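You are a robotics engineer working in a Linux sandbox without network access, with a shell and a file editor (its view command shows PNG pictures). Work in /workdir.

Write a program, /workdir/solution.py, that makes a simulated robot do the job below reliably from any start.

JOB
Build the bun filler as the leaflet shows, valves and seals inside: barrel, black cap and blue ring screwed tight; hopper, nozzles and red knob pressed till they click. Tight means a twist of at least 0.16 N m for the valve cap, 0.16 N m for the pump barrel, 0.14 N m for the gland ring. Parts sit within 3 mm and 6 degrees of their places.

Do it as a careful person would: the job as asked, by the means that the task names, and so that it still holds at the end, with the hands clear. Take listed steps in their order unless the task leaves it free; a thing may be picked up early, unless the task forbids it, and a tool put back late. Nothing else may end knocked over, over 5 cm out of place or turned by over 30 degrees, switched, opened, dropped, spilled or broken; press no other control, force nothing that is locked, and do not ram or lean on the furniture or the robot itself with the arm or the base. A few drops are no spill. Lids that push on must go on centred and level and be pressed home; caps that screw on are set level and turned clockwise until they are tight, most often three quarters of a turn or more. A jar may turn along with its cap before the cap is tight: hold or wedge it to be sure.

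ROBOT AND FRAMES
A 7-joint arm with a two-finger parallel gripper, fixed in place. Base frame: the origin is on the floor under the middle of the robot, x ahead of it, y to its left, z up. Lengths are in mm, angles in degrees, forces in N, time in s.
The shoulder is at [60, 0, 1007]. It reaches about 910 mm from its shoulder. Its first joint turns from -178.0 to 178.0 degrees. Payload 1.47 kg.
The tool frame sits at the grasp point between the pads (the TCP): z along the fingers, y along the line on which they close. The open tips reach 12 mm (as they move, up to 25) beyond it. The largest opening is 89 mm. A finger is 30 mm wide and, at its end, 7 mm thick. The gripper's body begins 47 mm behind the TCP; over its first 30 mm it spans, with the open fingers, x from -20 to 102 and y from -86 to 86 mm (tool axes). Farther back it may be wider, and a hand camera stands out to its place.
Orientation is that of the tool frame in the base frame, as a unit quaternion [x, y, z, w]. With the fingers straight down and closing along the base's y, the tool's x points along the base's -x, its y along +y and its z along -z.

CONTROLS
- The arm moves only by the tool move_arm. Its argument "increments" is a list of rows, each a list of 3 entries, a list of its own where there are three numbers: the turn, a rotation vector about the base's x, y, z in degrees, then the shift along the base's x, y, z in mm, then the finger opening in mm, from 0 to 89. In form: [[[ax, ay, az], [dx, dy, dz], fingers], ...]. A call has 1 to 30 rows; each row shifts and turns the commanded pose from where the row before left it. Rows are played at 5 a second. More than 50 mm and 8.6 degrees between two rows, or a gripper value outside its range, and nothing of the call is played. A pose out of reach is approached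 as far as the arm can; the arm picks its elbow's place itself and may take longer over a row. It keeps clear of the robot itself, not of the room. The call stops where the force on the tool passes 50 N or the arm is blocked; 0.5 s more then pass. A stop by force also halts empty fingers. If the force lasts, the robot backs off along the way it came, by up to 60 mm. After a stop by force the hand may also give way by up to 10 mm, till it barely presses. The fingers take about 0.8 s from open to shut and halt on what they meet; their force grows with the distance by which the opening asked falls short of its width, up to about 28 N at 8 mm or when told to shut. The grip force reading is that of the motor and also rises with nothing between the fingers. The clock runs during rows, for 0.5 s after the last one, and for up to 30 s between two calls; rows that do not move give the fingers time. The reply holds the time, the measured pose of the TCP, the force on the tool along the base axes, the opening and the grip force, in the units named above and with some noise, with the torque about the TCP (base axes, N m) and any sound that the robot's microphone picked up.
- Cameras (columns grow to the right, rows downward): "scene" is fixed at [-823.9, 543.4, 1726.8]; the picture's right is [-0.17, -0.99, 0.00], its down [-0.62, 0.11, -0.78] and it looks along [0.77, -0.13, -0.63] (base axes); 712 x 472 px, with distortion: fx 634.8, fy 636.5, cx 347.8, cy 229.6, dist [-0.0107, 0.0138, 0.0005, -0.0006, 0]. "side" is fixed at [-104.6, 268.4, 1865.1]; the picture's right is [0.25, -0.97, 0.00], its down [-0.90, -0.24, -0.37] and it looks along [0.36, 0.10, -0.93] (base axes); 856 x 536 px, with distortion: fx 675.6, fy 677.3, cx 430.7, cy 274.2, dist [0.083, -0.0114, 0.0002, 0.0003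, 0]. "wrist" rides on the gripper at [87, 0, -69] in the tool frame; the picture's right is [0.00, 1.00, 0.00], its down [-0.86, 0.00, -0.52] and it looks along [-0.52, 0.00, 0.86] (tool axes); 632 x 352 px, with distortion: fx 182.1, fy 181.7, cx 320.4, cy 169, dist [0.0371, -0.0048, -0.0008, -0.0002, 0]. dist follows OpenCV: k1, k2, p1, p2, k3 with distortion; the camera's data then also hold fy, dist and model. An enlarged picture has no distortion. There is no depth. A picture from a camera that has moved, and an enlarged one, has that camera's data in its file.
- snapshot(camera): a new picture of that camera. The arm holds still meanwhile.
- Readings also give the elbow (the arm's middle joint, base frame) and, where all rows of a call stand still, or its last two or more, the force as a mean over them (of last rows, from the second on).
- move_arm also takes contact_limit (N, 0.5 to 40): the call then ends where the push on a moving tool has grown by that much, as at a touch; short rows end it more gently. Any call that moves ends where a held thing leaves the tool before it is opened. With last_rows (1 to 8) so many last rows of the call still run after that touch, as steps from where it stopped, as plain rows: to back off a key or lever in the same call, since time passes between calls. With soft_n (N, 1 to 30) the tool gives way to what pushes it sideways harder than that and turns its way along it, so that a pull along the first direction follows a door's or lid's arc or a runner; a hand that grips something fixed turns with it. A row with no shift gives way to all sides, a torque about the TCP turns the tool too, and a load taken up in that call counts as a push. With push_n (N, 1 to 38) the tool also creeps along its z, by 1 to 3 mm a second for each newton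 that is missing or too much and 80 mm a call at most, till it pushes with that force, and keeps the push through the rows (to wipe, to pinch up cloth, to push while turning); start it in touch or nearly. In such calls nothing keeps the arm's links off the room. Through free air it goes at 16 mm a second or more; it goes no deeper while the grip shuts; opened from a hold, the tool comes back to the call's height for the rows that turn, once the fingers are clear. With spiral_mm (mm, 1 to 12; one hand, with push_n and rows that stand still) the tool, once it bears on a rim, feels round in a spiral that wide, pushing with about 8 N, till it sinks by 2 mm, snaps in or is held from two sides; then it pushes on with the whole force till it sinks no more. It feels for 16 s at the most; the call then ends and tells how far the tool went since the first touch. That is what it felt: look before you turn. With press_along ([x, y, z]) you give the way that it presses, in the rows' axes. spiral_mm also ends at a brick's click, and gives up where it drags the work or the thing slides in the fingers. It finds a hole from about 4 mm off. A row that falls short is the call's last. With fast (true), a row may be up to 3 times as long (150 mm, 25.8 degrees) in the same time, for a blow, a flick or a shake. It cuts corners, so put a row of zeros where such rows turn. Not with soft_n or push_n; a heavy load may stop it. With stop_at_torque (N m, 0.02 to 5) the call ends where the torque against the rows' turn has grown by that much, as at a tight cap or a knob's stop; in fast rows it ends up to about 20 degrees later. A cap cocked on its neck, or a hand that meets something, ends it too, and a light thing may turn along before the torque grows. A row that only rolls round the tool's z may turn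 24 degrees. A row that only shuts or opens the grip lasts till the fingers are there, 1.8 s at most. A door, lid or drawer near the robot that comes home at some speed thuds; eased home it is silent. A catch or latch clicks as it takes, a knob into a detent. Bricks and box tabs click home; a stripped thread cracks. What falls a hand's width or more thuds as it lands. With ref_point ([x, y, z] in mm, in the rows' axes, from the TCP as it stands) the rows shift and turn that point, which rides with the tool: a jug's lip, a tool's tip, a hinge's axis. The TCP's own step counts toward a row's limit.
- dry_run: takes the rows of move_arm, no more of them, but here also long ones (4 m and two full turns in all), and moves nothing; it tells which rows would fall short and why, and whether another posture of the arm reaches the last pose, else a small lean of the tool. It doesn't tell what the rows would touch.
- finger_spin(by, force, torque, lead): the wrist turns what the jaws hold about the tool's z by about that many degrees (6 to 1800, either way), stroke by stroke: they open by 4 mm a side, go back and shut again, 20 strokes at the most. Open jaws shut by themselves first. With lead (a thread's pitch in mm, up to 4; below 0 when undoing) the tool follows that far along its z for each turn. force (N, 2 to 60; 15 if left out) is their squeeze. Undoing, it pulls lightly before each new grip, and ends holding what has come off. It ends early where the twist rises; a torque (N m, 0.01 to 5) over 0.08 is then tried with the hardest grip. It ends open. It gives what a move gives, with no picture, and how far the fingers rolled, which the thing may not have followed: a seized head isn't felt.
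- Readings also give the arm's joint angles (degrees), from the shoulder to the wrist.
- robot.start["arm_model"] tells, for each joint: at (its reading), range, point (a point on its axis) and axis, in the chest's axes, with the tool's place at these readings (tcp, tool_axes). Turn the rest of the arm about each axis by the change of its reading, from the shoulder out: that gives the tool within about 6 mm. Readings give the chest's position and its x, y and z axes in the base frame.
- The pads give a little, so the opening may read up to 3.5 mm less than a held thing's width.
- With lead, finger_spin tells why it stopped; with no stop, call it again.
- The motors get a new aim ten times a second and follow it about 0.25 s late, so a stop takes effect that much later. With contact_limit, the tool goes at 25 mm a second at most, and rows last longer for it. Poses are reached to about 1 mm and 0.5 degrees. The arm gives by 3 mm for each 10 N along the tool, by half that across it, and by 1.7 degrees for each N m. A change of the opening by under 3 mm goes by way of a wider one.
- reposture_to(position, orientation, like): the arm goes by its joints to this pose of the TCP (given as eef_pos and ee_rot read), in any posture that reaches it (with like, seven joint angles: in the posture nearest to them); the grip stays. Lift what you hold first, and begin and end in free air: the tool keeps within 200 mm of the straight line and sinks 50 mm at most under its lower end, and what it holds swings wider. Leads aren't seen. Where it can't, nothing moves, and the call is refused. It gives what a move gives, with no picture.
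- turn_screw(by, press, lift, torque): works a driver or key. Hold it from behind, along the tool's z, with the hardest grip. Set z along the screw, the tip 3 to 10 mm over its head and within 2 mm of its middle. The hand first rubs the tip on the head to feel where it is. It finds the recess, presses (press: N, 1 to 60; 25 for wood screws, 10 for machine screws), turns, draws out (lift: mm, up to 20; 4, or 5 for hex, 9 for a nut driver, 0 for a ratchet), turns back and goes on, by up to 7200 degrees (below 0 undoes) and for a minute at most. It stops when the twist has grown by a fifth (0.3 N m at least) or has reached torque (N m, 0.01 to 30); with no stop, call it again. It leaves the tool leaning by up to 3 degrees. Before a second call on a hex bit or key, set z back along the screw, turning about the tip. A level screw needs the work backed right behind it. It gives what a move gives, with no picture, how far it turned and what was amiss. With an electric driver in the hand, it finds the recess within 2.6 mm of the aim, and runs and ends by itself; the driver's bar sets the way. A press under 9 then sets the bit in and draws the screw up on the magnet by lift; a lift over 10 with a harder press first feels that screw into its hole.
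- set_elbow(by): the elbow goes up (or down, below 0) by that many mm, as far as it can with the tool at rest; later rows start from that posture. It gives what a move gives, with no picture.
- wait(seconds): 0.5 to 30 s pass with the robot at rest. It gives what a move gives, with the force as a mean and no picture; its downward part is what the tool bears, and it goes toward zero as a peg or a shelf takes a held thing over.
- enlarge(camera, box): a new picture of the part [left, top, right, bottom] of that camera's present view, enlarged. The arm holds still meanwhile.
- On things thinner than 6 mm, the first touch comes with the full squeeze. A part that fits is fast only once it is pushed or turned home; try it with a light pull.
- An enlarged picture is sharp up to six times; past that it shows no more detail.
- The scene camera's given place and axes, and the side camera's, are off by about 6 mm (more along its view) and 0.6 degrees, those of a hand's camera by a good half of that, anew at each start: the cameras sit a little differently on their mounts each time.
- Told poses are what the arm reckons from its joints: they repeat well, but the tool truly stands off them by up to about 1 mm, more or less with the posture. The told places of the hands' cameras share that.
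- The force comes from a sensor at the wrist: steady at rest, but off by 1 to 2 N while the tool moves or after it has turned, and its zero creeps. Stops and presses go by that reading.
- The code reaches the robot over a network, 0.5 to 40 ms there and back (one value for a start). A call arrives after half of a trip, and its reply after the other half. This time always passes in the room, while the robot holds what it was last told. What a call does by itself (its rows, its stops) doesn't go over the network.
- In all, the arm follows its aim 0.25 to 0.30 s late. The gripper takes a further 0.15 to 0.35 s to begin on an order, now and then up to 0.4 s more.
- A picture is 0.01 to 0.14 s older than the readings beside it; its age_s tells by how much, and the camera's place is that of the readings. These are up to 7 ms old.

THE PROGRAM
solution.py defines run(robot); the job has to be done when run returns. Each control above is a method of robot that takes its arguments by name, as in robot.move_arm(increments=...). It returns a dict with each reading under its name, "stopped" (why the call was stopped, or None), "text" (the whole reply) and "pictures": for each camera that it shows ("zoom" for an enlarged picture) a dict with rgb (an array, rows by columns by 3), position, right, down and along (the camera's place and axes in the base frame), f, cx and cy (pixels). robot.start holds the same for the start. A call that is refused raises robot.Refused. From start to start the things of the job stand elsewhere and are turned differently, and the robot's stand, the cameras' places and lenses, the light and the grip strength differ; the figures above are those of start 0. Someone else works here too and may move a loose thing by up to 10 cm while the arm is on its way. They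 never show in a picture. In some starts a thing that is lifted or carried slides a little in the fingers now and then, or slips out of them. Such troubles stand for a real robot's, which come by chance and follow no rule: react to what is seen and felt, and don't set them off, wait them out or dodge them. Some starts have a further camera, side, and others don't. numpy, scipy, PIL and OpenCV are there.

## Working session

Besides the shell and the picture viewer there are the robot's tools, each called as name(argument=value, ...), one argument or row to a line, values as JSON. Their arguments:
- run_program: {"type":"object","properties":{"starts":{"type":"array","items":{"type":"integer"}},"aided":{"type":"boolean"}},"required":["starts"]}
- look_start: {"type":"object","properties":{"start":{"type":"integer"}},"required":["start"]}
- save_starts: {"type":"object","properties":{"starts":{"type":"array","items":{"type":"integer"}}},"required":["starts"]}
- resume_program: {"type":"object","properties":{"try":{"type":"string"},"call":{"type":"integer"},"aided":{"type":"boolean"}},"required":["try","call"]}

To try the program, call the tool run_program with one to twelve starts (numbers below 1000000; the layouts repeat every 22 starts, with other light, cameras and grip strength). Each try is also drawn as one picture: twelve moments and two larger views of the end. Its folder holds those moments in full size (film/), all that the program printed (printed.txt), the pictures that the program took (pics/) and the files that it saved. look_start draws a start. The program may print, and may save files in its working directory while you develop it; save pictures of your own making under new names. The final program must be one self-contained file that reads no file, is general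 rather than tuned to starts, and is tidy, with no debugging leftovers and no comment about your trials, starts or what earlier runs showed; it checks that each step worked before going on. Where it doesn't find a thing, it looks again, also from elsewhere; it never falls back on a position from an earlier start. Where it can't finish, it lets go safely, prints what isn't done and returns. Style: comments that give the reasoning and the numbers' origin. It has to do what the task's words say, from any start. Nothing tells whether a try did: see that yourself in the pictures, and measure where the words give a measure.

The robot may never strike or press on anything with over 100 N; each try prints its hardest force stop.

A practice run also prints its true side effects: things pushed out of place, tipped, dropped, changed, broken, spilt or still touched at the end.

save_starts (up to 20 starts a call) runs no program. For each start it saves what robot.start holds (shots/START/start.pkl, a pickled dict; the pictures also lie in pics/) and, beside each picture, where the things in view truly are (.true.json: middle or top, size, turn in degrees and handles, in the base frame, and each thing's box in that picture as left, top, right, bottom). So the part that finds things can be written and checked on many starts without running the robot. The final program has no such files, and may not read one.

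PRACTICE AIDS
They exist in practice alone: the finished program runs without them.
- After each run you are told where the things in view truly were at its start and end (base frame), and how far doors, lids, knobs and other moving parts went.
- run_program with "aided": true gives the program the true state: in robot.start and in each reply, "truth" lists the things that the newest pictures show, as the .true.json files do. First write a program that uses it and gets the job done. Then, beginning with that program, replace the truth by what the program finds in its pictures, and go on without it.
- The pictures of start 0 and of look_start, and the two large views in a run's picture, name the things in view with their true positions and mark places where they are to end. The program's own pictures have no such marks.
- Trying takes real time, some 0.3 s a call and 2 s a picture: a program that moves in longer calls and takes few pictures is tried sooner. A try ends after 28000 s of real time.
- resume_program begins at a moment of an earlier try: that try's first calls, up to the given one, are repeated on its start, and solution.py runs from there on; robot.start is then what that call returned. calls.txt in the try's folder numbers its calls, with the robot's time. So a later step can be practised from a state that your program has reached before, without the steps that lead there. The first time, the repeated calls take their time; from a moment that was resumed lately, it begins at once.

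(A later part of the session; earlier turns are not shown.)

```bash
cd /workdir && cat src/f_plan.py src/g_steps.py src/i_build.py
```

```text
# ----------------------------------------------------------------------------------------
# Planning how to hold a part, so that the hand fits both where it is and where it is to go.
# ----------------------------------------------------------------------------------------

BACK_OFF = 45.0  # the hand comes and goes along its fingers over this length
CLEAR = 2.9  # the least distance that the hand keeps from all that it doesn't grip
PITCHES = (0, 6, -6, 12, -12, 20, -20, 30, -30, 40, -40, 50, 60, 68, 90, 110, 125, 135)

Grasp = namedtuple("Grasp", "cost pitch width frame")  # frame: the tool in the part's frame
Access = namedtuple("Access", "cost tool opening part")  # how the open hand gets at a part


@lru_cache(maxsize=None)
def grasps(kind):
    """The ways to hold a part with the fingers closing square to its axis, the firmest first."""
    ways = []
    for pitch, (low, high, widths, side, handicap) in product(PITCHES, kind.holds):
        heights, widths = np.linspace(low, high, 30), np.linspace(*np.broadcast_to(widths, 2), 30)
        rotation, options = pointing_down(0, pitch), []
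        corners = np.array([[-16, 0, 0], [16, 0, 0]]) @ rotation.T
        onward, centred = np.copysign(1, pitch), abs(corners[0, 0])
        # A grasp is set by how far down the part the tips' corners reach and how far past its
        # axis: the first is limited where the part stands, the second where it lies.
        for bottom, past in product(np.unique([-4, 1, low / 2, low, low + 3, (low + high) / 2]),
                                    (4.7, 7, 12, 20, 30, centred, 1.6 * centred)):
            tips = np.array([onward * (past - centred), side, bottom - corners[:, 2].min()])
            x, _, z = ((np.outer(heights, UP) + [0, side, 0] - tips) @ rotation).T
            held = (abs(x) < 14) & (z < 0.01) & (z > -35)
            firmness = min(held.mean() * (high - low) / min(high - low, 18), 1)
            if firmness < 0.45 or bottom < low and abs(pitch) < 20:
                continue
            width = widths[held].max()
            frame = pose(tips, rotation) @ pose((0, 0, -tip_reach(width)))
            hand = apply(frame, hand_points(round(width + 2.4)))
            if kind.solids[0].distance(hand[kind.bounds.distance(hand) < 1]).min(initial=1) > 0.6:
                cost = (handicap + abs(pitch) / 10 + 4 * (1 - firmness) + abs(x[held].mean()) / 12
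                        + abs(bottom - low) / 30)
                options.append(([cost, -bottom, past * (pitch >= 50)], Grasp(cost, pitch, width, frame)))
        kept = []
        for marks, grasp in sorted(options, key=lambda option: option[0]):
            if not any(np.all(np.less_equal(other, marks)) for other in kept):
                kept.append(marks)
                ways.append(grasp)
    return sorted(ways, key=lambda grasp: grasp.cost)


def suits(grasp, fixing):
    """Whether a part can be mounted in a grasp. To screw, the wrist must roll about its axis."""
    if fixing == "screw":
        return grasp.pitch == 0 and abs(grasp.frame[0, 3]) < 0.1
    return abs(grasp.pitch) <= 30


def backed_off(tool, by=BACK_OFF):
    return tool @ pose((0, 0, -by))


def squared_up(frame):
    """A round part's frame, turned about its own axis so that its y is level."""
    axis = frame[:3, 2]
    y = unit(np.cross(axis, frame[:3, 3] - SHOULDER) if abs(axis[2]) > 0.9999 else np.cross(UP, axis))
    return pose(frame[:3, 3], np.stack([np.cross(y, axis), y, axis], 1))


class Planner:
    """Chooses grasps that the arm can reach and for which the hand has room."""

    def __init__(self, arm, room):
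        self.arm, self.room = arm, room
        self.refused = []  # poses to which the robot found no way

    def strain(self, tool):
        """How awkward a pose is for the arm; infinite where it can't get there."""
        posture = self.arm.posture(tool)
        if posture is None or any(norm((tool - other)[:3, 3]) < 60 and norm(turn_vector(tool @ inverse(other))) < 25
                                  for other in self.refused):
            return np.inf
        joints, points = posture
        # The forearm and the wrist's housing are up to 85 mm thick about their axes.
        if self.room.clearance(np.linspace(points[3], points[4], 4), enough=85) < 85:
            return np.inf
        # With the upper arm leaning back the shoulder spins round; near the end of the roll
        # the elbow swings out.
        return max(8 - joints[1], 0) / 40 + abs(joints[6]) / 150 + max(abs(joints[6]) - 140, 0) / 15

    def access(self, part, grasp, left_out):
        """The best turn about a part's axis at which the open hand can come to a grasp, or None."""
        best = None
        tools = [squared_up(part.frame) @ pose(rotation=turn(roll * UP)) @ grasp.frame
                 for roll in range(0, 360, 10)]
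        costs = [abs(to_polar(tool)[3]) / 150 + abs(tool[2, 1]) * 3 for tool in tools]
        for k, gap in product(np.argsort(costs), (8, 4)):
            tool, opening = tools[k], round(grasp.width + 2 * gap)
            cost = (8 - gap) / 8
            if best and costs[k] + cost >= best.cost or tool[2, 2] > -0.3:
                continue
            shut = apply(tool, hand_points(round(grasp.width)))
            if shut[:, 2].min() < TABLE + CLEAR:
                continue
            cost += abs(tool[2, 1]) * 3 + self.strain(backed_off(tool))
            if np.isinf(cost) or np.isinf(self.strain(tool)) or self.room.clearance(shut, left_out, 4) < CLEAR:
                continue
            way = [backed_off(tool, by) for by in (0, 12, 28, BACK_OFF)]
            way += [shifted(tool, 30 * UP), shifted(way[-1], 40 * UP), shifted(way[-1], 90 * UP)]
            for frame in way:
                clearance = self.room.clearance(apply(frame, hand_points(opening)), left_out, 12)
                cost += (12 - clearance) / 20
                if clearance < CLEAR:
                    break
            else:
                if not best or cost < best.cost:
                    best = Access(cost, tool, opening, part)
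        return best

    def transfer(self, part, goals, allowed=lambda grasp: True):
        """The best way to take a part and put it in one of the poses: (grasp, take, put) or None."""
        best, least = None, np.inf
        for grasp in filter(allowed, grasps(part.kind)):
            if grasp.cost > least or best and grasp.cost > best[0].cost + 0.75:
                break
            take = self.access(part, grasp, [part])
            for goal in goals if take else ():
                put = self.access(Thing(part.kind, goal), grasp, [part])
                if put and grasp.cost + take.cost + put.cost < least:
                    best, least = (grasp, take, put), grasp.cost + take.cost + put.cost
                    break
        return best

    def to_seat(self, part, seat, fixing):
        """The way from where a part is straight to its place on the filler, or None."""
        plan = self.transfer(part, [seat], lambda grasp: suits(grasp, fixing))
        return plan if plan and self.fits_at(Thing(part.kind, seat), plan[0], fixing, [part]) else None

    def fits_at(self, seated, grasp, fixing, left_out):
        """Whether the hand has room to mount a part; to screw it, it must have room all round."""
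        put = self.access(seated, grasp, left_out)
        return put and all(
            self.room.clearance(apply(put.tool @ pose(rotation=turn(roll * UP)), hand_points(put.opening)),
                                left_out, 4) > CLEAR for roll in range(0, 360 * (fixing == "screw"), 15))

    def hindrances(self, part, seated, fixing):
        """What to move when a part can't go straight to its seat, the most promising first."""
        def neighbours(thing):
            gaps = {other: norm((other.middle - thing.middle)[:2]) - other.kind.girth
                    for other in self.room.loose if other is not part}
            return [other for other in sorted(gaps, key=gaps.get) if gaps[other] < 110][:2]

        if any(self.fits_at(seated, grasp, fixing, [part]) for grasp in grasps(part.kind) if suits(grasp, fixing)):
            return [part] + neighbours(part)
        return neighbours(seated)

    def aside(self, part):
        """The way to stand a part on a free spot or, failing that, to lay it down handier there."""
        spots = self.room.free_spots(part)
        plan = self.transfer(part, [pose(spot) for spot in spots], lambda grasp: grasp.pitch < 90)
        if plan or not part.kind.lying:
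            return plan
        # With its top more or less toward the robot it is the easiest to stand up from there.
        goals = (shifted(resting(part.kind, *part.kind.lying, azimuth_of(spot - SHOULDER) + 90 + skew), spot)
                 for spot in spots for skew in (70, -70, 30, -30))
        handy = (goal for goal in goals
                 if self.room.clearance(apply(goal, part.kind.skin) + 3 * UP, [part], 3) > 1
                 and any(self.access(Thing(part.kind, goal), grasp, [part])
                         for grasp in grasps(part.kind) if 30 <= grasp.pitch < 90))
        return self.transfer(part, list(islice(handy, 4)))


# ----------------------------------------------------------------------------------------
# The leaflet's steps, in its order. Heights are those of the part's foot over the table:
# entry, where it meets what it goes onto; rest, down to where the hand lowers it freely;
# seat, where it ends. The fingers don't fit into the sockets, so the inlet valve and the
# seals are let go with the tips on the rim and slide down the last centimetre in the bore.
# ----------------------------------------------------------------------------------------

Step = namedtuple("Step", "name kind port entry rest seat fixing")
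STEPS = [
    Step("inlet valve", VALVE, INLET, 72, 48, 38, "drop"),
    Step("outlet valve", VALVE, OUTLET, 62, 38.5, 38, "drop"),
    Step("black cap", CAP, OUTLET, 74, 60, 52, "screw"),
    Step("hopper seal", SEAL, INLET, 74, 72.3, 56, "drop"),
    Step("barrel seal", SEAL, PUMP, 54, 54.3, 38, "drop"),
    Step("barrel", BARREL, PUMP, 54, 50, 44, "screw"),
    Step("piston", PISTON, PUMP, 134, 44.5, 44, "drop"),
    Step("blue ring", GLAND, PUMP, 169, 130, 124, "screw"),
    Step("red knob", KNOB, PUMP, 169, 165, 160, "click"),
    Step("hopper", HOPPER, INLET, 74, 68, 62, "click"),
    Step("lid", LID, INLET, 172, 166, 164, "press"),
    Step("first nozzle", NOZZLE, SPIGOTS[0], 42, 37, 30, "click"),
    Step("second nozzle", NOZZLE, SPIGOTS[1], 42, 37, 30, "click"),
]


# ----------------------------------------------------------------------------------------
# The job.
# ----------------------------------------------------------------------------------------

TIGHT = 0.28  # N m: near twice what is asked, since a thread loses 0.01 N m for each degree back
HARDEST_PRESS = 24.0  # the catches take under 15 N; at about 30 N a part slides in the fingers
LIGHT_PRESS = 8.0


def catches_after(step):
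    """How many catches have to hold once a step is done."""
    return sum(other.fixing == "click" for other in STEPS[:STEPS.index(step) + 1])


class Builder(Handler):
    """Does the leaflet's steps."""

    def place(self, step, height):
        """Where the step's part belongs, with its foot at a height."""
        return self.room.base.frame @ pose((*step.port, height))

    def misfit(self, part, step):
        """How far a part's top, which is never hidden, is beside and above its place, and its tilt."""
        top = part.kind.height * UP
        offset = apply(part.frame, top) - apply(self.place(step, step.seat), top)
        return norm(offset[:2]), offset[2], angle_between(part.axis, UP)

    def hover(self, step):
        """Brings the held part over its port, following the base if that has been moved."""
        for _ in range(3):
            put = self.planner.access(Thing(step.kind, self.place(step, step.rest)), self.grasp, [self.held])
            if not put:
                break
            self.travel_over(shifted(put.tool, (step.entry + 25 - step.rest) * UP))
            self.check_hold()
            if self.follow_base([self.zoom(apply(self.room.base.frame, self.room.base.kind.skin), 0)], 2):
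                return put
            self.find_base_again()
        raise Mishap(f"the {step.name} can't be brought over its place")

    def line_up(self, step, put):
        """Holds the part just over its port, by a picture that shows both."""
        self.come_down(self.tool_for(put.tool, self.place(step, step.entry + 14)))
        port = apply(self.place(step, step.entry), Box((-30, -30, -30), (30, 30, 0)).skin(60))
        self.follow_base([self.check_hold(port)], 0.7)
        self.come_down(self.tool_for(put.tool, self.place(step, step.entry + 9)))

    def insert(self, step):
        """Lowers the held part into or onto its port, as far as it goes freely."""
        arm, put = self.arm, self.hover(step)
        for feel_round in (False, True, True):
            self.line_up(step, put)
            unloaded, goal = arm.force, self.tool_for(put.tool, self.place(step, step.rest))
            short = self.lower(goal, 4, unloaded)
            if short > 2.5 and feel_round and step.kind is not SEAL:  # a seal is held too lightly
                arm.play([arm.row()] * 5, push_n=8, spiral_mm=4)
                short = self.lower(pose([*arm.tool[:2, 3], goal[2, 3]]), 4, unloaded)
            if short < 2.5 or arm.caught > catches_after(step) - (step.fixing == "click"):
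                return put, unloaded
            print(f"The {step.name} stopped {short:.0f} mm short.")
            self.ease(unloaded)
            arm.move([shifted(arm.tool, (step.entry + 14 - step.rest - short) * UP)], step=3)
        raise Mishap(f"the {step.name} doesn't go in")

    def press(self, step, unloaded):
        """Presses the held part home. Whether it, and all before it, is fast."""
        arm = self.arm
        # The lid has no catch, but pressing it also closes the hopper's if that has let go.
        force = HARDEST_PRESS if arm.caught < catches_after(step) else LIGHT_PRESS
        self.lower(shifted(arm.tool, (step.seat - step.rest - 6) * UP), force, unloaded, 1.2)
        self.ease(unloaded)
        if step.fixing == "click" and arm.caught < catches_after(step) and self.resists_pull(unloaded):
            arm.caught += 1
        return arm.caught >= catches_after(step)

    def resists_pull(self, unloaded):
        """Tries a catch that wasn't heard with 4 N; the weakest lets go at 8 N."""
        arm, rest = self.arm, self.arm.tool
        for _ in range(8):
            if unloaded[2] - arm.force[2] < 4 and arm.tool[2, 3] < rest[2, 3] + 2:
                arm.nudge(0.8 * UP)
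        resists = unloaded[2] - arm.force[2] >= 4
        self.lower(rest, 2, unloaded, 1)
        self.ease(unloaded)
        return resists

    def screw(self, step, unloaded, again):
        """Turns the held part clockwise until it is tight. Whether it got so."""
        arm = self.arm
        self.lower(shifted(arm.tool, -3 * UP), 2, unloaded, 1)
        self.ease(unloaded)
        self.held.frame, self.held = self.place(step, step.seat), None
        if again:  # it may be cocked on its thread
            arm.spin(by=-360, force=25, torque=2 * TIGHT, lead=-2)
        for _ in range(4):  # the threads are three turns long
            axis = self.place(step, arm.tool[2, 3] - self.room.base.foot[2])
            square = pose(axis[:3, 3], swing(arm.tool[:3, 2], -UP) @ arm.tool[:3, :3])
            if norm((square - arm.tool)[:3, 3]) > 1.5 or angle_between(arm.tool[:3, 2], -UP) > 1.5:
                arm.set_fingers(max(arm.opening, self.grasp.width + 8))
                arm.settle(square)
            tight = arm.spin(by=720, force=25, torque=TIGHT, lead=2)
            if arm.reading["stopped"]:
                return tight
        return False

    def mount_part(self, part, step, plan, on_port):
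        """Takes a part, puts it in its place and makes it fast. Whether it got fast."""
        grasp, put, _ = plan
        self.take(part, grasp, put)
        unloaded, fast = self.arm.force, True
        if not on_port:
            self.lift()
            put, unloaded = self.insert(step)
        if step.fixing == "screw":
            fast = self.screw(step, unloaded, on_port)
        elif step.fixing == "drop":
            self.ease(unloaded)
        else:
            fast = self.press(step, unloaded)
        self.let_go(put.opening)
        part.frame = self.place(step, step.seat)
        return fast

    def make_room(self, part, step):
        """Sets a part down more handily or, where the hand has no room, moves a neighbour away."""
        for thing in self.planner.hindrances(part, Thing(step.kind, self.place(step, step.rest)), step.fixing):
            plan = (thing is part or self.inspect(thing)) and self.planner.aside(thing)
            if plan:
                self.take(thing, *plan[:2])
                self.lift()
                self.set_down(plan[2])
                self.room.loose.sort(key=lambda other: other is not part)
                return
        raise Mishap(f"the hand can't get at the {part.kind.name}")

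    def recover(self):
        """After a mishap: sets down what is still held, and gets the open hand out of the way."""
        arm, part = self.arm, self.held
        if self.has_hold():
            spots = [Thing(part.kind, pose(spot)) for spot in self.room.free_spots(part)]
            for place in spots + [Thing(part.kind, part.frame)]:
                put = self.planner.access(place, self.grasp, [part])
                if put:
                    self.set_down(put)
                    return
        self.let_go(max(arm.width + 12, arm.opening))
        arm.note(self.robot.wait(seconds=3))  # it has fallen, and may still roll
        part.frame = pose([*part.middle[:2], self.room.ground(part.middle[None])[0]])

    def do(self, step):
        """Works on a step until the pictures show its part seated. Whether they do."""
        def heights(part):
            near = self.misfit(part, step)[0] < 20
            return [self.place(step, height) for height in np.linspace(step.seat, step.entry, 4)] * bool(near)

        room, fast, on_port = self.room, False, False
        for _ in range(8):
            try:
                if self.held:
                    self.recover()
                part = self.find(step.kind, heights)
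                if not part:
                    print(f"No {step.kind.name} is to be seen.")
                    break
                beside, above, tilt = self.misfit(part, step)
                if (fast or step.fixing == "drop") and beside < 3 and abs(above) < 2.5 and tilt < 6:
                    room.loose.remove(part)
                    room.base.kind = room.base.kind.plus(step.kind, step.port, step.seat)
                    return True
                # A part that sits on its port but isn't home gets one more go from there.
                on_port = not on_port and step.fixing != "drop" and beside < 3 and tilt < 6
                fast, plan = False, self.planner.to_seat(part, self.place(step, step.rest), step.fixing)
                if plan:
                    fast = self.mount_part(part, step, plan, on_port)
                else:
                    self.make_room(part, step)
            except (Mishap, self.robot.Refused) as trouble:
                print(f"At the {step.name}: {trouble}.")
        return False

    def withdraw(self):
        """Leaves the hand empty, open and well above the table."""
        if self.held:
            self.recover()
        self.travel_over(from_polar([to_polar(self.arm.tool)[0], 500, OVERHEAD, 0, 0, 0]))
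        self.arm.set_fingers(WIDE)


def run(robot):
    builder, left = Builder(robot), list(STEPS)
    try:
        builder.get_to_know_room()
        while left and builder.do(left[0]):
            left.pop(0)
    except (Mishap, robot.Refused) as trouble:
        print(f"Giving up: {trouble}.")
    try:
        builder.withdraw()
    except (Mishap, robot.Refused) as trouble:
        print(f"The hand isn't clear: {trouble}.")
    print(f"Not done: {', '.join(step.name for step in left)}." if left else "The bun filler is built.")
```

```bash
cd /workdir && cat src/h_handler.py
```

```text
# ----------------------------------------------------------------------------------------
# Getting about, looking, and handling parts.
# ----------------------------------------------------------------------------------------

CRUISE = TABLE + 150  # hand and load travel above the tallest loose part, wherever it is moved
SEEN = 0.4  # from close by, a thing that is there shows at least this share of its edges


class Handler:
    """Finds things with the hand camera, and takes, carries and sets down parts."""

    def __init__(self, robot):
        self.robot, self.arm, self.room = robot, Arm(robot), Room()
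        self.planner = Planner(self.arm, self.room)
        self.lens = robot.start["pictures"]["wrist"]
        # The camera's told place and the TCP's differ by a fixed shift; all here goes by the TCP's.
        self.offset = self.lens["position"] - (self.arm.tool @ CAMERA)[:3, 3]
        self.mount = np.zeros(7)
        self.surveys = 0
        self.held = self.grasp = self.in_hand = None  # the part, its grasp, its pose in the tool

    # Travelling

    def outline(self, tool):
        """Points all over the hand and its load with the tool at a pose."""
        points = hand_points(round(self.arm.width))
        if self.held:
            points = np.vstack([points, apply(self.in_hand, self.held.kind.skin[::3])])
        return apply(tool, points)

    def clearance(self, tool, enough=30):
        return self.room.clearance(self.outline(tool), [self.held], enough)

    def raised(self, tool, height):
        """The pose over this one with hand and load that high, drawn in as reach demands."""
        lift = max(height - self.outline(tool)[:, 2].min(), 0) * UP
        frames = [shifted(tool, lift - pull * level(to_polar(tool)[0]))
                  for pull in (0, 10, 25, 50, -25, 80, -50, 120, -100)]
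        return next((frame for frame in frames if self.arm.posture(frame)), frames[0])

    def routes(self, goal):
        """Ways from here, over all things, to a pose above the goal; the lowest come first."""
        start = self.arm.tool
        for strict, detour in product((True, False), (False, True)):
            for height in np.arange(CRUISE, OVERHEAD, 30):
                first, last = self.raised(start, height), self.raised(goal, height)
                # The detour has the fingers straight down at half reach, where the arm is at ease.
                azimuth, _, z, heading, *_ = (to_polar(first) + to_polar(last)) / 2
                middle = from_polar([azimuth, 540, z, heading, 0, 0]) if detour else first
                route = [first] + polar_path(first, middle) * detour + polar_path(middle, last)
                legs = polar_path(start, first) + polar_path(goal, last)
                if (all(self.clearance(frame, 20) >= 20 for frame in route)
                        and not (strict and any(self.clearance(frame, 1) < 1 for frame in legs))
                        and not (strict and any(self.arm.posture(frame) is None for frame in route))):
                    yield route
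                    break

    def travel_over(self, goal):
        for second_thought in (False, True):
            self.untangle(second_thought)
            for route in self.routes(goal):
                if self.arm.can_follow(route + [goal]):
                    self.arm.move(route)
                    self.arm.raise_elbow()
                    return
        self.planner.refused.append(goal)
        raise Mishap("the arm has no way to where it should go")

    def come_down(self, goal):
        """Moves in among the things, slowly and ready to stop at a touch."""
        back = (self.arm.tool - goal)[:3, 3]
        # Stopped from full speed the hand would run on a little, so the last rows grow shorter.
        frames = [shifted(goal, left * unit(back)) for left in (4, 1, 0) if left <= norm(back)]
        self.arm.move(frames, step=5, contact_limit=6)

    def untangle(self, anyway):
        """Puts the arm in its plain posture if the shoulder or the wrist has turned over."""
        arm = self.arm
        _, _, shoulder, _, forearm, wrist, _ = arm.reading["joint angles"]
        if anyway or abs(shoulder) > 100 or abs(forearm) > 120 or wrist < 0:
            # On its way by the joints the tool may sink by 50 mm.
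            arm.play(arm.rows([self.raised(arm.tool, height) for height in (CRUISE, OVERHEAD + 20)]))
            azimuth, _, height, *_ = to_polar(arm.tool)
            if height > OVERHEAD:
                arm.reposture(from_polar([azimuth, 500, height, 0, 0, 0]))

    # Looking

    def photograph(self, box):
        data = self.robot.enlarge(camera="wrist", box=[float(side) for side in box])["pictures"]["zoom"]
        axes = Rotation.from_matrix(np.stack([data["right"], data["down"], data["along"]], 1))
        told = pose(data["position"] - self.offset, axes.as_matrix())
        screens = [Thing(hand_in_view(round(self.arm.width)), told @ inverse(CAMERA))]
        if self.held:
            screens.append(Thing(self.held.kind, screens[0].frame @ self.in_hand))
        return Picture(data, told, self.mount, screens)

    def zoom(self, points, margin=12):
        """A picture just large enough for the points and a margin; six times is the sharpest."""
        q = apply(inverse(self.arm.tool @ CAMERA), points)
        scale = self.lens["f"] / np.maximum(q[:, 2:], 20)
        low, high = ((q[:, :2] - margin) * scale).min(0), ((q[:, :2] + margin) * scale).max(0)
        size = np.array(self.lens["rgb"].shape[1::-1])
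        half = size / 2 * np.clip(((high - low) / size).max(), 1 / 6, 1)
        centre = np.clip((low + high) / 2 + [self.lens["cx"], self.lens["cy"]], half, size - half)
        return self.photograph([*(centre - half), *(centre + half)])

    def viewpoint(self, target, sideways, lean, heading=0):
        """A free tool pose that has the target in the upper part of the view, or None."""
        axes = from_polar([azimuth_of(target - SHOULDER), 0, 0, heading, 0, -lean])
        for distance in (270, 310, 360):
            tool = shifted(axes, target - apply(axes @ CAMERA, distance * unit([sideways, -0.35, 1])))
            if self.outline(tool)[:, 2].min() >= CRUISE and self.arm.posture(tool) and self.clearance(tool) >= 30:
                return tool
        return None

    def look_at(self, thing, margins=(12,)):
        """Pictures of a thing from the two places that show most of it from well apart."""
        points = apply(thing.frame, thing.kind.skin[::len(thing.kind.skin) // 150 + 1])
        views = []
        for sideways, lean in product((-0.45, 0, 0.45), (0, 14, -14, 28, -28, 42)):
            tool = self.viewpoint(thing.middle, sideways, lean)
            if tool is not None:
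                eye = (tool @ CAMERA)[:3, 3]
                share = in_sight(points, eye, self.room.others(thing, self.held)).mean() + 0.01
                worth = share / (1 + self.planner.strain(tool) + abs(lean) / 150)
                views.append((worth, tool, eye - thing.middle))
        if not views:
            raise Mishap(f"the camera can't get a view of the {thing.kind.name}")
        pair = max(product(views, views), key=lambda two: two[0][0] * two[1][0]
                   * (1 + min(angle_between(two[0][2], two[1][2]), 40)))
        pictures = []
        for _, tool, _ in sorted(pair, key=lambda view: norm(view[1] - self.arm.tool)):
            self.travel_over(tool)
            pictures += [self.zoom(points, margin) for margin in margins]
        return pictures

    def survey(self, azimuth):
        """Pictures of the whole table along three arcs; each further survey looks from between them."""
        size = np.array(self.lens["rgb"].shape[1::-1])
        shift = wrap(self.surveys * 137) / 180
        self.surveys += 1
        pictures = []
        # Radius, lean, half the arc and number of pictures: they overlap by half and cover the
        # arm's reach. The box is the part of the view above the fingers, enlarged twice.
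        for radius, lean, arc, count in ((460, -12, 50, 5), (560, 8, -63, 8), (620, 30, 56, 8)):
            for angle in azimuth + 10 * shift + np.linspace(-arc, arc, count):
                self.travel_over(from_polar([angle, radius, OVERHEAD, 0, 0, -lean - 8 * shift]))
                pictures.append(self.photograph([*size * (0.27, 0.06), *size * (0.745, 0.535)]))
        return pictures

    def table_azimuth(self):
        """Where, within reach, the scene camera sees wood at the table's height."""
        scene = self.robot.start["pictures"]["scene"]
        told = pose(scene["position"], np.stack([scene["right"], scene["down"], scene["along"]], 1))
        picture = Picture(scene, told, np.zeros(7), [])
        ways = np.array([radius * level(azimuth) for radius in range(500, 800, 50) for azimuth in range(-120, 121, 2)])
        points = ways + [*SHOULDER[:2], TABLE]
        wood = picture.inside(picture.project(points)[0]) & picture.shows("wood", points)
        return azimuth_of(ways[wood].sum(0))

    def get_to_know_room(self):
        """Finds the base, calibrates the camera on it, and finds everything else."""
        room = self.room
        self.untangle(True)
        for turned in (0, 40, -40):
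            pictures = self.survey(self.table_azimuth() + turned)
            room.find_table(pictures)
            room.base = room.find_fixture(BASE, pictures)
            if room.base:
                break
        else:
            raise Mishap("the base is nowhere to be seen")
        self.calibrate(pictures)
        for kind in (LEAFLET, FITTINGS_BOARD, PARTS_BOARD):
            room.furniture += filter(None, [room.find_fixture(kind, pictures)])
        # Only views with the wrist rolled tell a shift of the camera from one of the base.
        rolled = []
        for heading, sideways in ((-125, 0), (-60, 0.4), (60, -0.4), (125, 0)):
            views = (self.viewpoint(room.base.middle, sideways, lean, heading) for lean in (0, 14, 28, 42))
            for tool in islice((tool for tool in views if tool is not None), 1):
                self.travel_over(tool)
                rolled.append(self.zoom(apply(room.base.frame, BASE.skin), 0))
        self.calibrate(pictures + rolled)
        for thing in room.furniture:
            thing.frame = fit(thing, pictures, freedom((3, 3, 0), (0, 0, 1))).frame
        for kind, count in PARTS.items():
            room.loose += room.find_parts(kind, count, pictures)

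    def calibrate(self, pictures):
        """Fits the camera's mount, which is said to be off by some 4 mm and 0.4 degrees."""
        self.room.base = fit(self.room.base, pictures, freedom((5, 5, 0.7), (0, 0, 2)), blur=8,
                             mount_slack=np.array([4, 4, 6, 0.4, 0.4, 0.4, 0.3]))

    def follow_base(self, pictures, slack):
        """Refines the base's pose by the pictures. Whether it is still about where it was."""
        room = self.room
        seen = fit(room.base, pictures, freedom((slack, slack, 0), (0, 0, slack / 4)), room.others(self.held), 2 * slack)
        if seen.score > SEEN:
            room.base.frame = seen.frame
        return seen.score > SEEN

    def find_base_again(self):
        print("The base isn't where it was; looking for it.")
        room, base = self.room, self.room.base
        found = room.find_fixture(base.kind, self.look_at(base, margins=(110,)), centre=base.middle, radius=200)
        found = found or room.find_fixture(base.kind, self.survey(to_polar(base.frame)[0]))
        if not found:
            raise Mishap("the base is nowhere to be seen")
        base.frame = shifted(found.frame, (base.foot - found.foot) * UP)

    def inspect(self, part, frames=()):
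        """Looks closely at a part, where it was or in the given other poses. Whether it is there."""
        pictures = self.look_at(part, margins=(12, 150))
        close, wide = pictures[::2], pictures[1::2]
        if norm(part.middle - self.room.base.middle) < BASE.radius:
            self.follow_base(pictures, 1)

        def fitted(frame, slack=3):
            free = freedom((slack, slack, slack), (3 * slack, 3 * slack, 0), frame[:3, :3])
            return fit(Thing(part.kind, frame), close, free, self.room.others(part), slack + 1)

        over = turned_about(part.kind.middle, turn([0, 180, 0]))
        fits = [fitted(frame) for frame in [part.frame] + (list(frames) or [squared_up(part.frame) @ over])]
        if max(thing.score for thing in fits) < CONVINCING:  # it may be askew or pushed a little
            for way in map(level, range(0, 360, 60)):
                askew = turned_about(part.foot + part.kind.girth * way, turn(15 * np.cross(UP, way)))
                fits += [fitted(askew @ frame, 6) for frame in [part.frame] + list(frames)[-1:]]
                fits += [fitted(shifted(part.frame, 9 * way), 6)]
        # The pose that it was taken to have gives way only to a clearly better one.
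        seen = max(fits, key=lambda thing: thing.score + 0.03 * (thing is fits[0]))
        if seen.score < SEEN:
            return False
        if part.kind is SEAL and seen.axis[2] < 0:  # it is the same either way up
            seen.frame = seen.frame @ over
        part.frame, part.score = seen.frame, seen.score
        self.check_neighbours(part, wide)
        return True

    def check_neighbours(self, part, pictures):
        """Finds anew those loose parts round this one that someone has moved."""
        room = self.room
        for thing in [thing for thing in room.loose if thing is not part]:
            others = room.others(thing)
            points = apply(thing.frame, thing.kind.skin[::7])
            clear = [picture for picture in pictures if picture.sees(points, others).mean() > 0.8]
            if clear and fit(thing, clear, freedom((2, 2, 1)), others, blur=2).score < 0.35:
                room.loose.remove(thing)
                found = room.find_parts(thing.kind, 1, pictures, centre=thing.middle, radius=150)
                # If it isn't found now, it is looked for when its turn comes.
                room.loose += [found[0] if found and found[0].score > CONVINCING else thing]

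    def find(self, kind, frames=lambda part: ()):
        """A loose part of a kind, just seen from close by, or None. frames: what else its pose may be."""
        room, ghosts, surveys = self.room, [], 0
        while True:
            part = next((thing for thing in room.loose if thing.kind is kind), None)
            if part and self.inspect(part, frames(part)):
                return part
            if part:
                room.loose.remove(part)
                ghosts.append(part)
            if ghosts == [part]:
                print(f"The {kind.name} isn't where it was; looking for it.")
                pictures = self.look_at(part, margins=(170,))
                room.loose[:0] = room.find_parts(kind, 1, pictures, centre=part.middle, radius=250)
            elif not part and surveys < 3:
                surveys += 1
                room.loose[:0] = room.find_parts(kind, 1, self.survey(to_polar(room.base.frame)[0]), ghosts[1:])
            elif not part:
                return None

    # Handling

    def take(self, part, grasp, access):
        """Grips a part, after a last look from just above it."""
        arm, tool = self.arm, access.tool
        arm.opening = access.opening
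        self.travel_over(backed_off(tool))
        self.come_down(backed_off(tool))
        seen = fit(part, [self.zoom(apply(part.frame, part.kind.skin))], freedom((1.5, 1.5, 0.3)),
                   self.room.things, blur=2)
        if seen.score < SEEN - 0.1:
            raise Mishap(f"the {part.kind.name} has been moved")
        tool, part.frame = shifted(tool, seen.foot - part.foot), seen.frame
        self.come_down(tool)
        arm.settle(tool)
        arm.set_fingers(grasp.width - part.kind.squeeze)
        if not max(grasp.width - 4.5, arm.opening + 1) < arm.width < grasp.width + 3:
            raise Mishap(f"the fingers closed to {arm.width} mm, not on the {part.kind.name}")
        # The pads square the part up and centre it between them.
        self.in_hand = inverse(arm.tool) @ part.frame
        pinched = np.array([0, 0, tip_reach(grasp.width) - 5])
        squared = swing(self.in_hand[:3, 2], self.in_hand[:3, 2] * [1, 0, 1])
        self.in_hand = turned_about(pinched, squared) @ self.in_hand
        self.in_hand[1, 3] = inverse(grasp.frame)[1, 3]
        self.held, self.grasp = part, grasp
        self.room.loose.sort(key=lambda thing: thing is not part)

    def has_hold(self):
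        return bool(self.held) and self.arm.width > max(self.grasp.width - 6, self.arm.opening + 0.7)

    def lift(self):
        """Lifts the held part off; the limit is the hopper's weight and the sensor's error, twice."""
        arm, name, rest = self.arm, self.held.kind.name, self.arm.tool
        stopped = arm.play(arm.rows([shifted(rest, 25 * UP)], 5), contact_limit=10)
        if not self.has_hold():
            raise Mishap(f"the {name} slipped out")
        if stopped:
            arm.play(arm.rows([rest], 2), contact_limit=6)
            self.let_go(self.grasp.width + 8)
            raise Mishap(f"the {name} is caught on something")

    def check_hold(self, also=np.zeros((0, 3))):
        """Sees how the part sits in the fingers. Returns the picture, which also shows the points."""
        kind = self.held.kind
        if not self.has_hold():
            raise Mishap(f"the {kind.name} slipped out")
        picture = self.zoom(np.vstack([apply(self.arm.tool @ self.in_hand, kind.skin), also]), 8)
        hand, load = picture.screens
        picture.screens = [hand]
        # Between flat pads a part can slide two ways and swivel; the hopper also sags.
        sag = 3 if abs(self.in_hand[1, 3]) > 20 else 0.5
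        slack = freedom((1.5, sag / 2, 1.5), (sag, 3, sag), hand.frame[:3, :3])
        seen = fit(load, [picture], slack, blur=2)
        if seen.score < SEEN:
            pinched = apply(hand.frame, [0, 0, tip_reach(self.grasp.width) - 5])
            slips = [shifted(turned_about(pinched, turn(angle * hand.frame[:3, 1])) @ load.frame, -drop * UP)
                     for drop, angle in product((0, 5, 10), (0, 12, -12, 25, -25))]
            seen = max([seen] + [fit(Thing(kind, frame), [picture], 2 * slack) for frame in slips],
                       key=lambda thing: thing.score + 0.05 * (thing is seen))
        self.in_hand = inverse(hand.frame) @ seen.frame
        picture.screens = [hand, seen]
        return picture

    def tool_for(self, tool, frame):
        """The pose nearest to this one that gives the held part the foot and the axis of a frame."""
        part = tool @ self.in_hand
        tool = turned_about(part[:3, 3], swing(part[:3, 2], frame[:3, 2])) @ tool
        return shifted(tool, frame[:3, 3] - part[:3, 3])

    def lower(self, goal, limit, unloaded, stride=2.0):
        """Lowers the tool to a pose, stride by stride, until it bears limit newtons or a catch takes.

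        A stride adds 6 N at the most, since the arm gives 3 mm for 10 N. Under a load it also
        gives sideways, so each stride steers back over the goal; but where a bore or a peg
        pushes the part aside, the goal yields. Returns how far short of the goal it ended.
        """
        arm, goal, caught = self.arm, goal[:3, 3], self.arm.caught
        yielded = np.zeros(3)
        for _ in range(int((arm.tool[2, 3] - goal[2] + limit) / stride) + 3):
            *side, push = arm.force - unloaded
            if arm.tool[2, 3] - goal[2] < 0.4 or push > limit or arm.caught > caught or not self.has_hold():
                break
            give = 0.1 * unit([*side, 0]) * max(norm(side) - 1 - 0.08 * push, 0)  # beyond the sensor's error
            yielded = np.clip(yielded + give, -2.5, 2.5)
            way = goal + yielded - arm.tool[:3, 3]
            arm.nudge(give + [*(0.5 * way[:2]), max(min(way[2], -0.8), -stride)])
        if not self.has_hold():
            raise Mishap(f"the {self.held.kind.name} slipped out")
        return arm.tool[2, 3] - goal[2]

    def ease(self, unloaded):
        """Takes the push off, so that the hand doesn't spring when it opens."""
        for _ in range(5):
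            load = self.arm.force - unloaded
            if norm(load) > 2.5:
                self.arm.nudge(load * [0.1, 0.1, 0.3])

    def let_go(self, opening):
        """Opens the fingers and draws them back."""
        if self.held:
            self.held.frame = self.arm.tool @ self.in_hand
        self.held = None
        self.arm.set_fingers(opening)
        self.arm.move([backed_off(self.arm.tool)], step=8)

    def set_down(self, access):
        """Sets the held part down on a free spot, by feel."""
        self.travel_over(shifted(access.tool, 25 * UP))
        self.come_down(shifted(access.tool, 25 * UP))
        self.check_hold()
        tool = self.tool_for(access.tool, access.part.frame)
        if self.room.clearance(apply(tool, hand_points(access.opening)), [self.held]) < 2 or not self.arm.posture(tool):
            tool = access.tool  # it has swivelled too far to be put right; it is taken anew afterwards
        gap = apply(tool @ self.in_hand, self.held.kind.skin)[:, 2].min() - self.room.ground(access.part.middle[None])[0]
        self.come_down(shifted(tool, (4 - gap) * UP))
        self.lower(shifted(tool, (-3 - gap) * UP), 1.5, self.arm.force, 1)
        self.let_go(access.opening)
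```

```bash
cd /workdir && cat dev/trace.py; cat build.sh L S; cat dev/fits.py; cat dev/sub.py; ls dev runs
```

```text
# ======================= dev trace (not part of the final file) =======================
import time as _time, pickle as _pickle, traceback as _tb, os as _os, builtins as _bi
cv2.setNumThreads(1)
try:
    import ctypes as _ct, glob as _gl
    for _l in _gl.glob(_os.path.dirname(np.__file__)+'/../*.libs/*openblas*'):
        for _n in ('scipy_openblas_set_num_threads64_','scipy_openblas_set_num_threads','openblas_set_num_threads'):
            try: getattr(_ct.CDLL(_l),_n)(1)
            except Exception: pass
except Exception: pass
_N={'bun filler base':BASE,'poppet valve':VALVE,'sealing ring':SEAL,'pump piston':PISTON,'hopper lid':LID,'filling nozzle':NOZZLE,'valve cap':CAP,'pump barrel':BARREL,'gland ring':GLAND,'plunger knob':KNOB,'custard hopper':HOPPER}
class _G: log=None; b=None; n=0; truth=[]; t=0; npic=0; ctx=[]; out=[]
def _L(*a): _bi.print(f'{_G.n:4d} {_G.t:6.1f}',*a,file=_G.log,flush=True)
def print(*a): _L('PRINT',*a); _G.out.append(' '.join(map(str,a)))
def _r(v,k=1): return np.round(np.asarray(v,float),k).tolist()
class _Spy:
    def __init__(s,r): s.r=r; s.start=r.start; s.Refused=r.Refused
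    def __getattr__(s,name):
        def call(**kw):
            if _time.time()-_G.t0>MAXREAL: raise RuntimeError('dev time limit')
            _G.n+=1; rep=getattr(s.r,name)(**kw); _G.t=rep.get('time_s',_G.t)
            if name=='enlarge':
                _G.truth=rep.get('truth',[]); _G.z=rep['pictures']['zoom']
            elif name=='dry_run':
                if 'would fall short' in rep: _L('  DRY',rep['text'][:300].replace('\n',' | '))
            else:
                ex=[l[:110] for l in rep['text'].split('\n') if l.split(':')[0] not in ('time_s','eef_pos','ee_rot','contact_force','ft_torque','gripper_width','gripper_force','joint angles','elbow','chest position','chest axes','mean force',"joints allow a turn about the tool's z of",'stops so far')]
                _L('    .',name[:6],len(kw.get('increments',[])),*[f'{k[:4]}={v}' for k,v in kw.items() if k not in('increments','position','orientation','like')],rep['eef_pos'],'F',rep['contact_force'],'w',rep['gripper_width'],rep['gripper_force'],'q',[int(a) for a in rep['joint angles']],*(['!!']+ex if ex else []))
            return rep
        return call
def _err(t):
    c=[x for x in _G.truth if x['name'] in _N and _N[x['name']].name==t.kind.name]
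    if not c: return ''
    x=min(c,key=lambda x:norm(t.middle-x['centre'])); return f"ERR {_r(t.middle+_G.b.offset-x['centre'])} true tilt {x['tilt']}"
def _kn(k): return k.name+(str(len(k.solids)-8) if k.name=='base' and k is not BASE else '')
_fit0=fit; _FITS=[]
def fit(thing,pictures,*a,**k):
    r=_fit0(thing,pictures,*a,**k); c=_G.ctx[-1] if _G.ctx else ''
    if c not in('find_parts',) and not (c=='check_neighbours' and r.score>.45):
        ids=[p.id for p in pictures]; _FITS.append((c,_kn(r.kind),thing.frame,r.frame,ids,r.score,[(_kn(t.kind),t.frame) for t in _G.b.room.things if t is not _G.b.held and norm(t.middle-thing.middle)>1e-6]))
        _L(f'  fit#{len(_FITS)-1}',c,r.kind.name,'pics',ids if len(ids)<5 else len(ids),'score %.2f'%r.score,'moved',_r(r.middle-thing.middle),'foot',_r(r.foot),'tilt %.1f'%angle_between(r.axis,UP),_err(r))
    return r
def _wrap(cls,name,show=None):
    f=getattr(cls,name)
    def g(self,*a,**k):
        _G.ctx.append(name); t0=_time.process_time()
        try: r=f(self,*a,**k)
        finally: _G.ctx.pop()
        if show: _L(' >',name,show(self,r,*a),'cpu %.1f'%(_time.process_time()-t0))
        return r
    setattr(cls,name,g)
def _pl(s,p,*a): return p and f'p{p[0].pitch} g{_r(p[0].frame[:3,3])} c{p[0].cost:.1f} take {_r(to_polar(p[1].tool),0)} o{p[1].opening} c{p[1].cost:.1f} put {_r(to_polar(p[2].tool),0)} o{p[2].opening} c{p[2].cost:.1f}'
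_wrap(Planner,'to_seat',_pl); _wrap(Planner,'aside',_pl)
_wrap(Room,'find_parts',lambda s,r,k,*a:(k.name,[(_r(t.middle,0),round(angle_between(t.axis,UP)),round(float(t.score),2)) for t in r])); _wrap(Room,'find_fixture')
for _n in ('inspect','check_neighbours','calibrate','take','set_down'): _wrap(Handler,_n)
_wrap(Handler,'check_hold',lambda s,r,*a:f'in hand {_r(s.in_hand[:3,3]-inverse(s.grasp.frame)[:3,3])} axis {_r(np.degrees(s.in_hand[:3,2]-inverse(s.grasp.frame)[:3,2]))}')
_wrap(Handler,'lower',lambda s,r,*a:f'short {r:.1f} off {_r((s.arm.tool-a[0])[:2,3])}'); _wrap(Handler,'table_azimuth',lambda s,r:r)
for _n in ('hover','line_up'): _wrap(Builder,_n)
for _n in ('press','screw','recover','resists_pull'): _wrap(Builder,_n,lambda s,r,*a:r)
_photo0=Handler.photograph
def _photo(s,box):
    p=_photo0(s,box); p.id=_G.npic; _G.npic+=1; z=_G.z
    _pickle.dump(dict(png=cv2.imencode('.jpg',z['rgb'],[cv2.IMWRITE_JPEG_QUALITY,96,cv2.IMWRITE_JPEG_SAMPLING_FACTOR,0x111111])[1],f=z['f'],cx=z['cx'],cy=z['cy'],told=p.told,w=s.arm.width,load=s.held and (s.held.kind.name,p.screens[1].frame),truth=_G.truth,ctx=list(_G.ctx)),_G.picf)
    return p
Handler.photograph=_photo
def _state(b): 
    f=lambda L:[(t.kind.name,t.frame) for t in L]
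    return dict(table=b.room.table,base=b.room.base.frame,furniture=f(b.room.furniture),loose=f(b.room.loose),caught=b.arm.caught,mount=b.mount.copy(),offset=b.offset,lens=b.lens,opening=b.arm.opening,n=_G.n,start={k:v for k,v in b.robot.start.items() if k in('arm_model','chest position','chest axes')})
_do0=Builder.do; _STATES={}
def _do(s,step):
    _L('==== STEP',STEPS.index(step),step.name); _STATES[STEPS.index(step)]=_state(s); _pickle.dump((_STATES,_FITS),open('states.pkl','wb')); r=_do0(s,step)
    if r: _L('  DONE',STEPS.index(step),_r(_G.mis))
    return r
Builder.do=_do
_mis0=Builder.misfit
def _mis(s,*a): _G.mis=_mis0(s,*a); return _G.mis
Builder.misfit=_mis
_init0=Handler.__init__
def _init(s,robot): _G.b=s; _init0(s,robot)
Handler.__init__=_init
_run0=run
RESUME=None; LAST=None; MAXREAL=4200
def run(robot):
    _G.log=open('log.txt','w'); _G.picf=open('pics.pkl','wb'); spy=_Spy(robot); _G.t0=t0=_time.time()
    try:
        if RESUME:
            K={k.name:k for k in list(PARTS)+[BASE,LEAFLET,FITTINGS_BOARD,PARTS_BOARD]}; f=lambda L:[Thing(K[n],F) for n,F in L]
            st=_pickle.load(open(f'/workdir/runs/{RESUME[0]}/states.pkl','rb'))[0][RESUME[1]]
            spy.start=dict(robot.wait(seconds=0.5)); spy.start.update(st['start'],pictures={'wrist':st['lens']}); b=Builder(spy); r=b.room; _G.n=st['n']+1
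            r.table=st['table']; r.base=Thing(BASE,st['base']); r.furniture=f(st['furniture']); r.loose=f(st['loose']); b.arm.caught=st['caught']; b.mount[:]=st['mount']; b.offset=st['offset']; b.arm.opening=st['opening']; b.surveys=1
            for step in STEPS[:RESUME[1]]: r.base.kind=r.base.kind.plus(step.kind,step.port,step.seat)
            for step in STEPS[RESUME[1]:LAST]:
                if not b.do(step): break
        else:
            if LAST is not None: del STEPS[LAST:]
            _run0(spy)
    except Exception: _L('CRASH',_tb.format_exc()); _G.out.append('CRASH '+_tb.format_exc()[-300:])
    _pickle.dump((_STATES,_FITS),open('states.pkl','wb')); _G.picf.close()
    _L('END real %.0f cpu %.0f rss %d'%(_time.time()-t0,_time.process_time(),__import__('resource').getrusage(0).ru_maxrss/1024)); _bi.print(len(_G.out),'lines;',' '.join(_G.out[-1:])[-300:])
#!/bin/bash
# ./build.sh final | ./build.sh [python lines appended after the trace]
cd /workdir
if [ "$1" = final ]; then cat src/*.py > solution.py; else { cat src/*.py dev/trace.py; echo "$1"; } > solution.py; fi
python -m py_compile solution.py && rm -rf __pycache__ && wc -l solution.py
#!/bin/bash
# L run from to [q]
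d=$(ls -d /workdir/runs/$1*|head -1)
if [ "$4" = q ]; then awk -v a=$2 -v b=$3 '$1>=a && $1<=b' $d/log.txt | cut -c1-220
else awk -v a=$2 -v b=$3 '$1>=a && $1<=b' $d/log.txt | sed -E 's/ q \[[^]]*\]//; s/ cpu 0.[0-9]//; s/ +\. move_a/ m/; s/^ *([0-9]+) +[0-9.]+/\1/; s/, /,/g; s/stopped in row ([0-9]+): the force on the tool changed.*/TOUCH/' | cut -c1-200; fi
#!/bin/bash
# S run : summary
for d in $(ls -d /workdir/runs/$1*); do echo "## $d"; grep -E "PRINT|DONE|END|CRASH|DRY| > (aside|press|screw|recover)${2:+|$2}" $d/log.txt | sed -E 's/ cpu 0.[0-9]//; s/^ *([0-9]+) +[0-9.]+ +/\1 /; s/, /,/g' | cut -c1-170 | awk '/DONE|press True|screw True/{printf "%s; ", $0; next}{print "\n" $0}' | grep -v '^$' | head -${N:-30}; done
"""python dev/fits.py RUN fit# fit# .. | pN (picture N plain) -> /tmp/m.jpg"""
exec(open('/workdir/dev/off.py').read())
d=glob.glob('/workdir/runs/'+sys.argv[1]+'*')[0]; ST,F=pickle.load(open(d+'/states.pkl','rb')); mount=list(ST.values())[0]['mount']
P=[]; f=open(d+'/pics.pkl','rb')
while True:
    try: P.append(pickle.load(f))
    except Exception: break
def pic(i):
    z=dict(P[i]); z['rgb']=cv2.imdecode(z['png'],1); s=[Thing(hand_in_view(round(z['w'])),z['told']@inverse(CAMERA))]
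    p=Picture(z,z['told'],mount,s); p.load=z['load'] and Thing(KINDS[z['load'][0]],z['load'][1]); p.raw=z['rgb']; p.truth=z['truth']; return p
if __name__=='__main__':
    ims=[]
    for a in sys.argv[2:]:
        if a[0]=='p': ims.append(pic(int(a[1:])).raw.copy()); cv2.putText(ims[-1],a,(5,20),0,.7,(255,255,0),2); continue
        c,k,f0,f1,ids,sc,oth=F[int(a)]
        for i in ids[:2]:
            p=pic(i)
            if p.load and c!='check_hold': p.screens.append(p.load)
            p.rgb=p.raw; im=draw(p,[Thing(KINDS[k],f1)],1,[Thing(KINDS[n],x) for n,x in oth if not(n==k and norm((x-f0)[:3,3])<45)]); cv2.putText(im,f'#{a} p{i} {c} {sc:.2f}',(5,20),0,.7,(255,255,0),2); ims.append(im)
    W=640; ims=[cv2.resize(i,(W,int(W*352/632)),interpolation=cv2.INTER_AREA) for i in ims]
    n=1 if len(ims)==1 else 2
    while len(ims)%n: ims.append(0*ims[0])
    cv2.imwrite('/tmp/m.jpg',np.vstack([np.hstack(ims[i:i+n]) for i in range(0,len(ims),n)])[...,::-1],[1,92])
def sub(f,a,b,n=1):
    import glob
    f=glob.glob(f'/workdir/src/{f}*')[0] if '/' not in f else f
    s=open(f).read(); assert s.count(a)==n,(f,a[:60],s.count(a)); open(f,'w').write(s.replace(a,b))
def cut(f,a,z,b):
    """replace from the start of a up to (not including) z"""
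    import glob
    f=glob.glob(f'/workdir/src/{f}*')[0] if '/' not in f else f
    s=open(f).read(); assert s.count(a)==1,(f,a,s.count(a)); i=s.index(a); j=s.index(z,i+1) if z else len(s); open(f,'w').write(s[:i]+b+s[j:])
dev:
basic.py
cal.pkl
collect.py
exp_head.py
fitbase.py
fitparts.py
fits.py
geo.py
hand.py
off.py
room44.pkl
room45.pkl
room46.pkl
room47.pkl
room48.pkl
room49.pkl
room50.pkl
room51.pkl
room52.pkl
room53.pkl
room54.pkl
room55.pkl
room56.pkl
room57.pkl
room58.pkl
room59.pkl
room60.pkl
room61.pkl
room62.pkl
room63.pkl
rote.py
shape.py
show.py
sub.py
test_find.py
test_plan.py
trace.py
tri.py
tri2.py

runs:
002_start0
003_start2
004_start2
005_start2
006_start2
007_start2
008_start22
008_start28
008_start34
009_start44
009_start45
009_start46
009_start47
009_start48
009_start49
009_start50
009_start51
009_start52
009_start53
010_start54
010_start55
010_start56
010_start57
010_start58
010_start59
010_start60
010_start61
010_start62
010_start63
011_start2
012_start2
012_start4
013_start2
014_start2
015_start2
016_start0
016_start1
016_start11
016_start12
016_start3
016_start4
016_start6
016_start8
```

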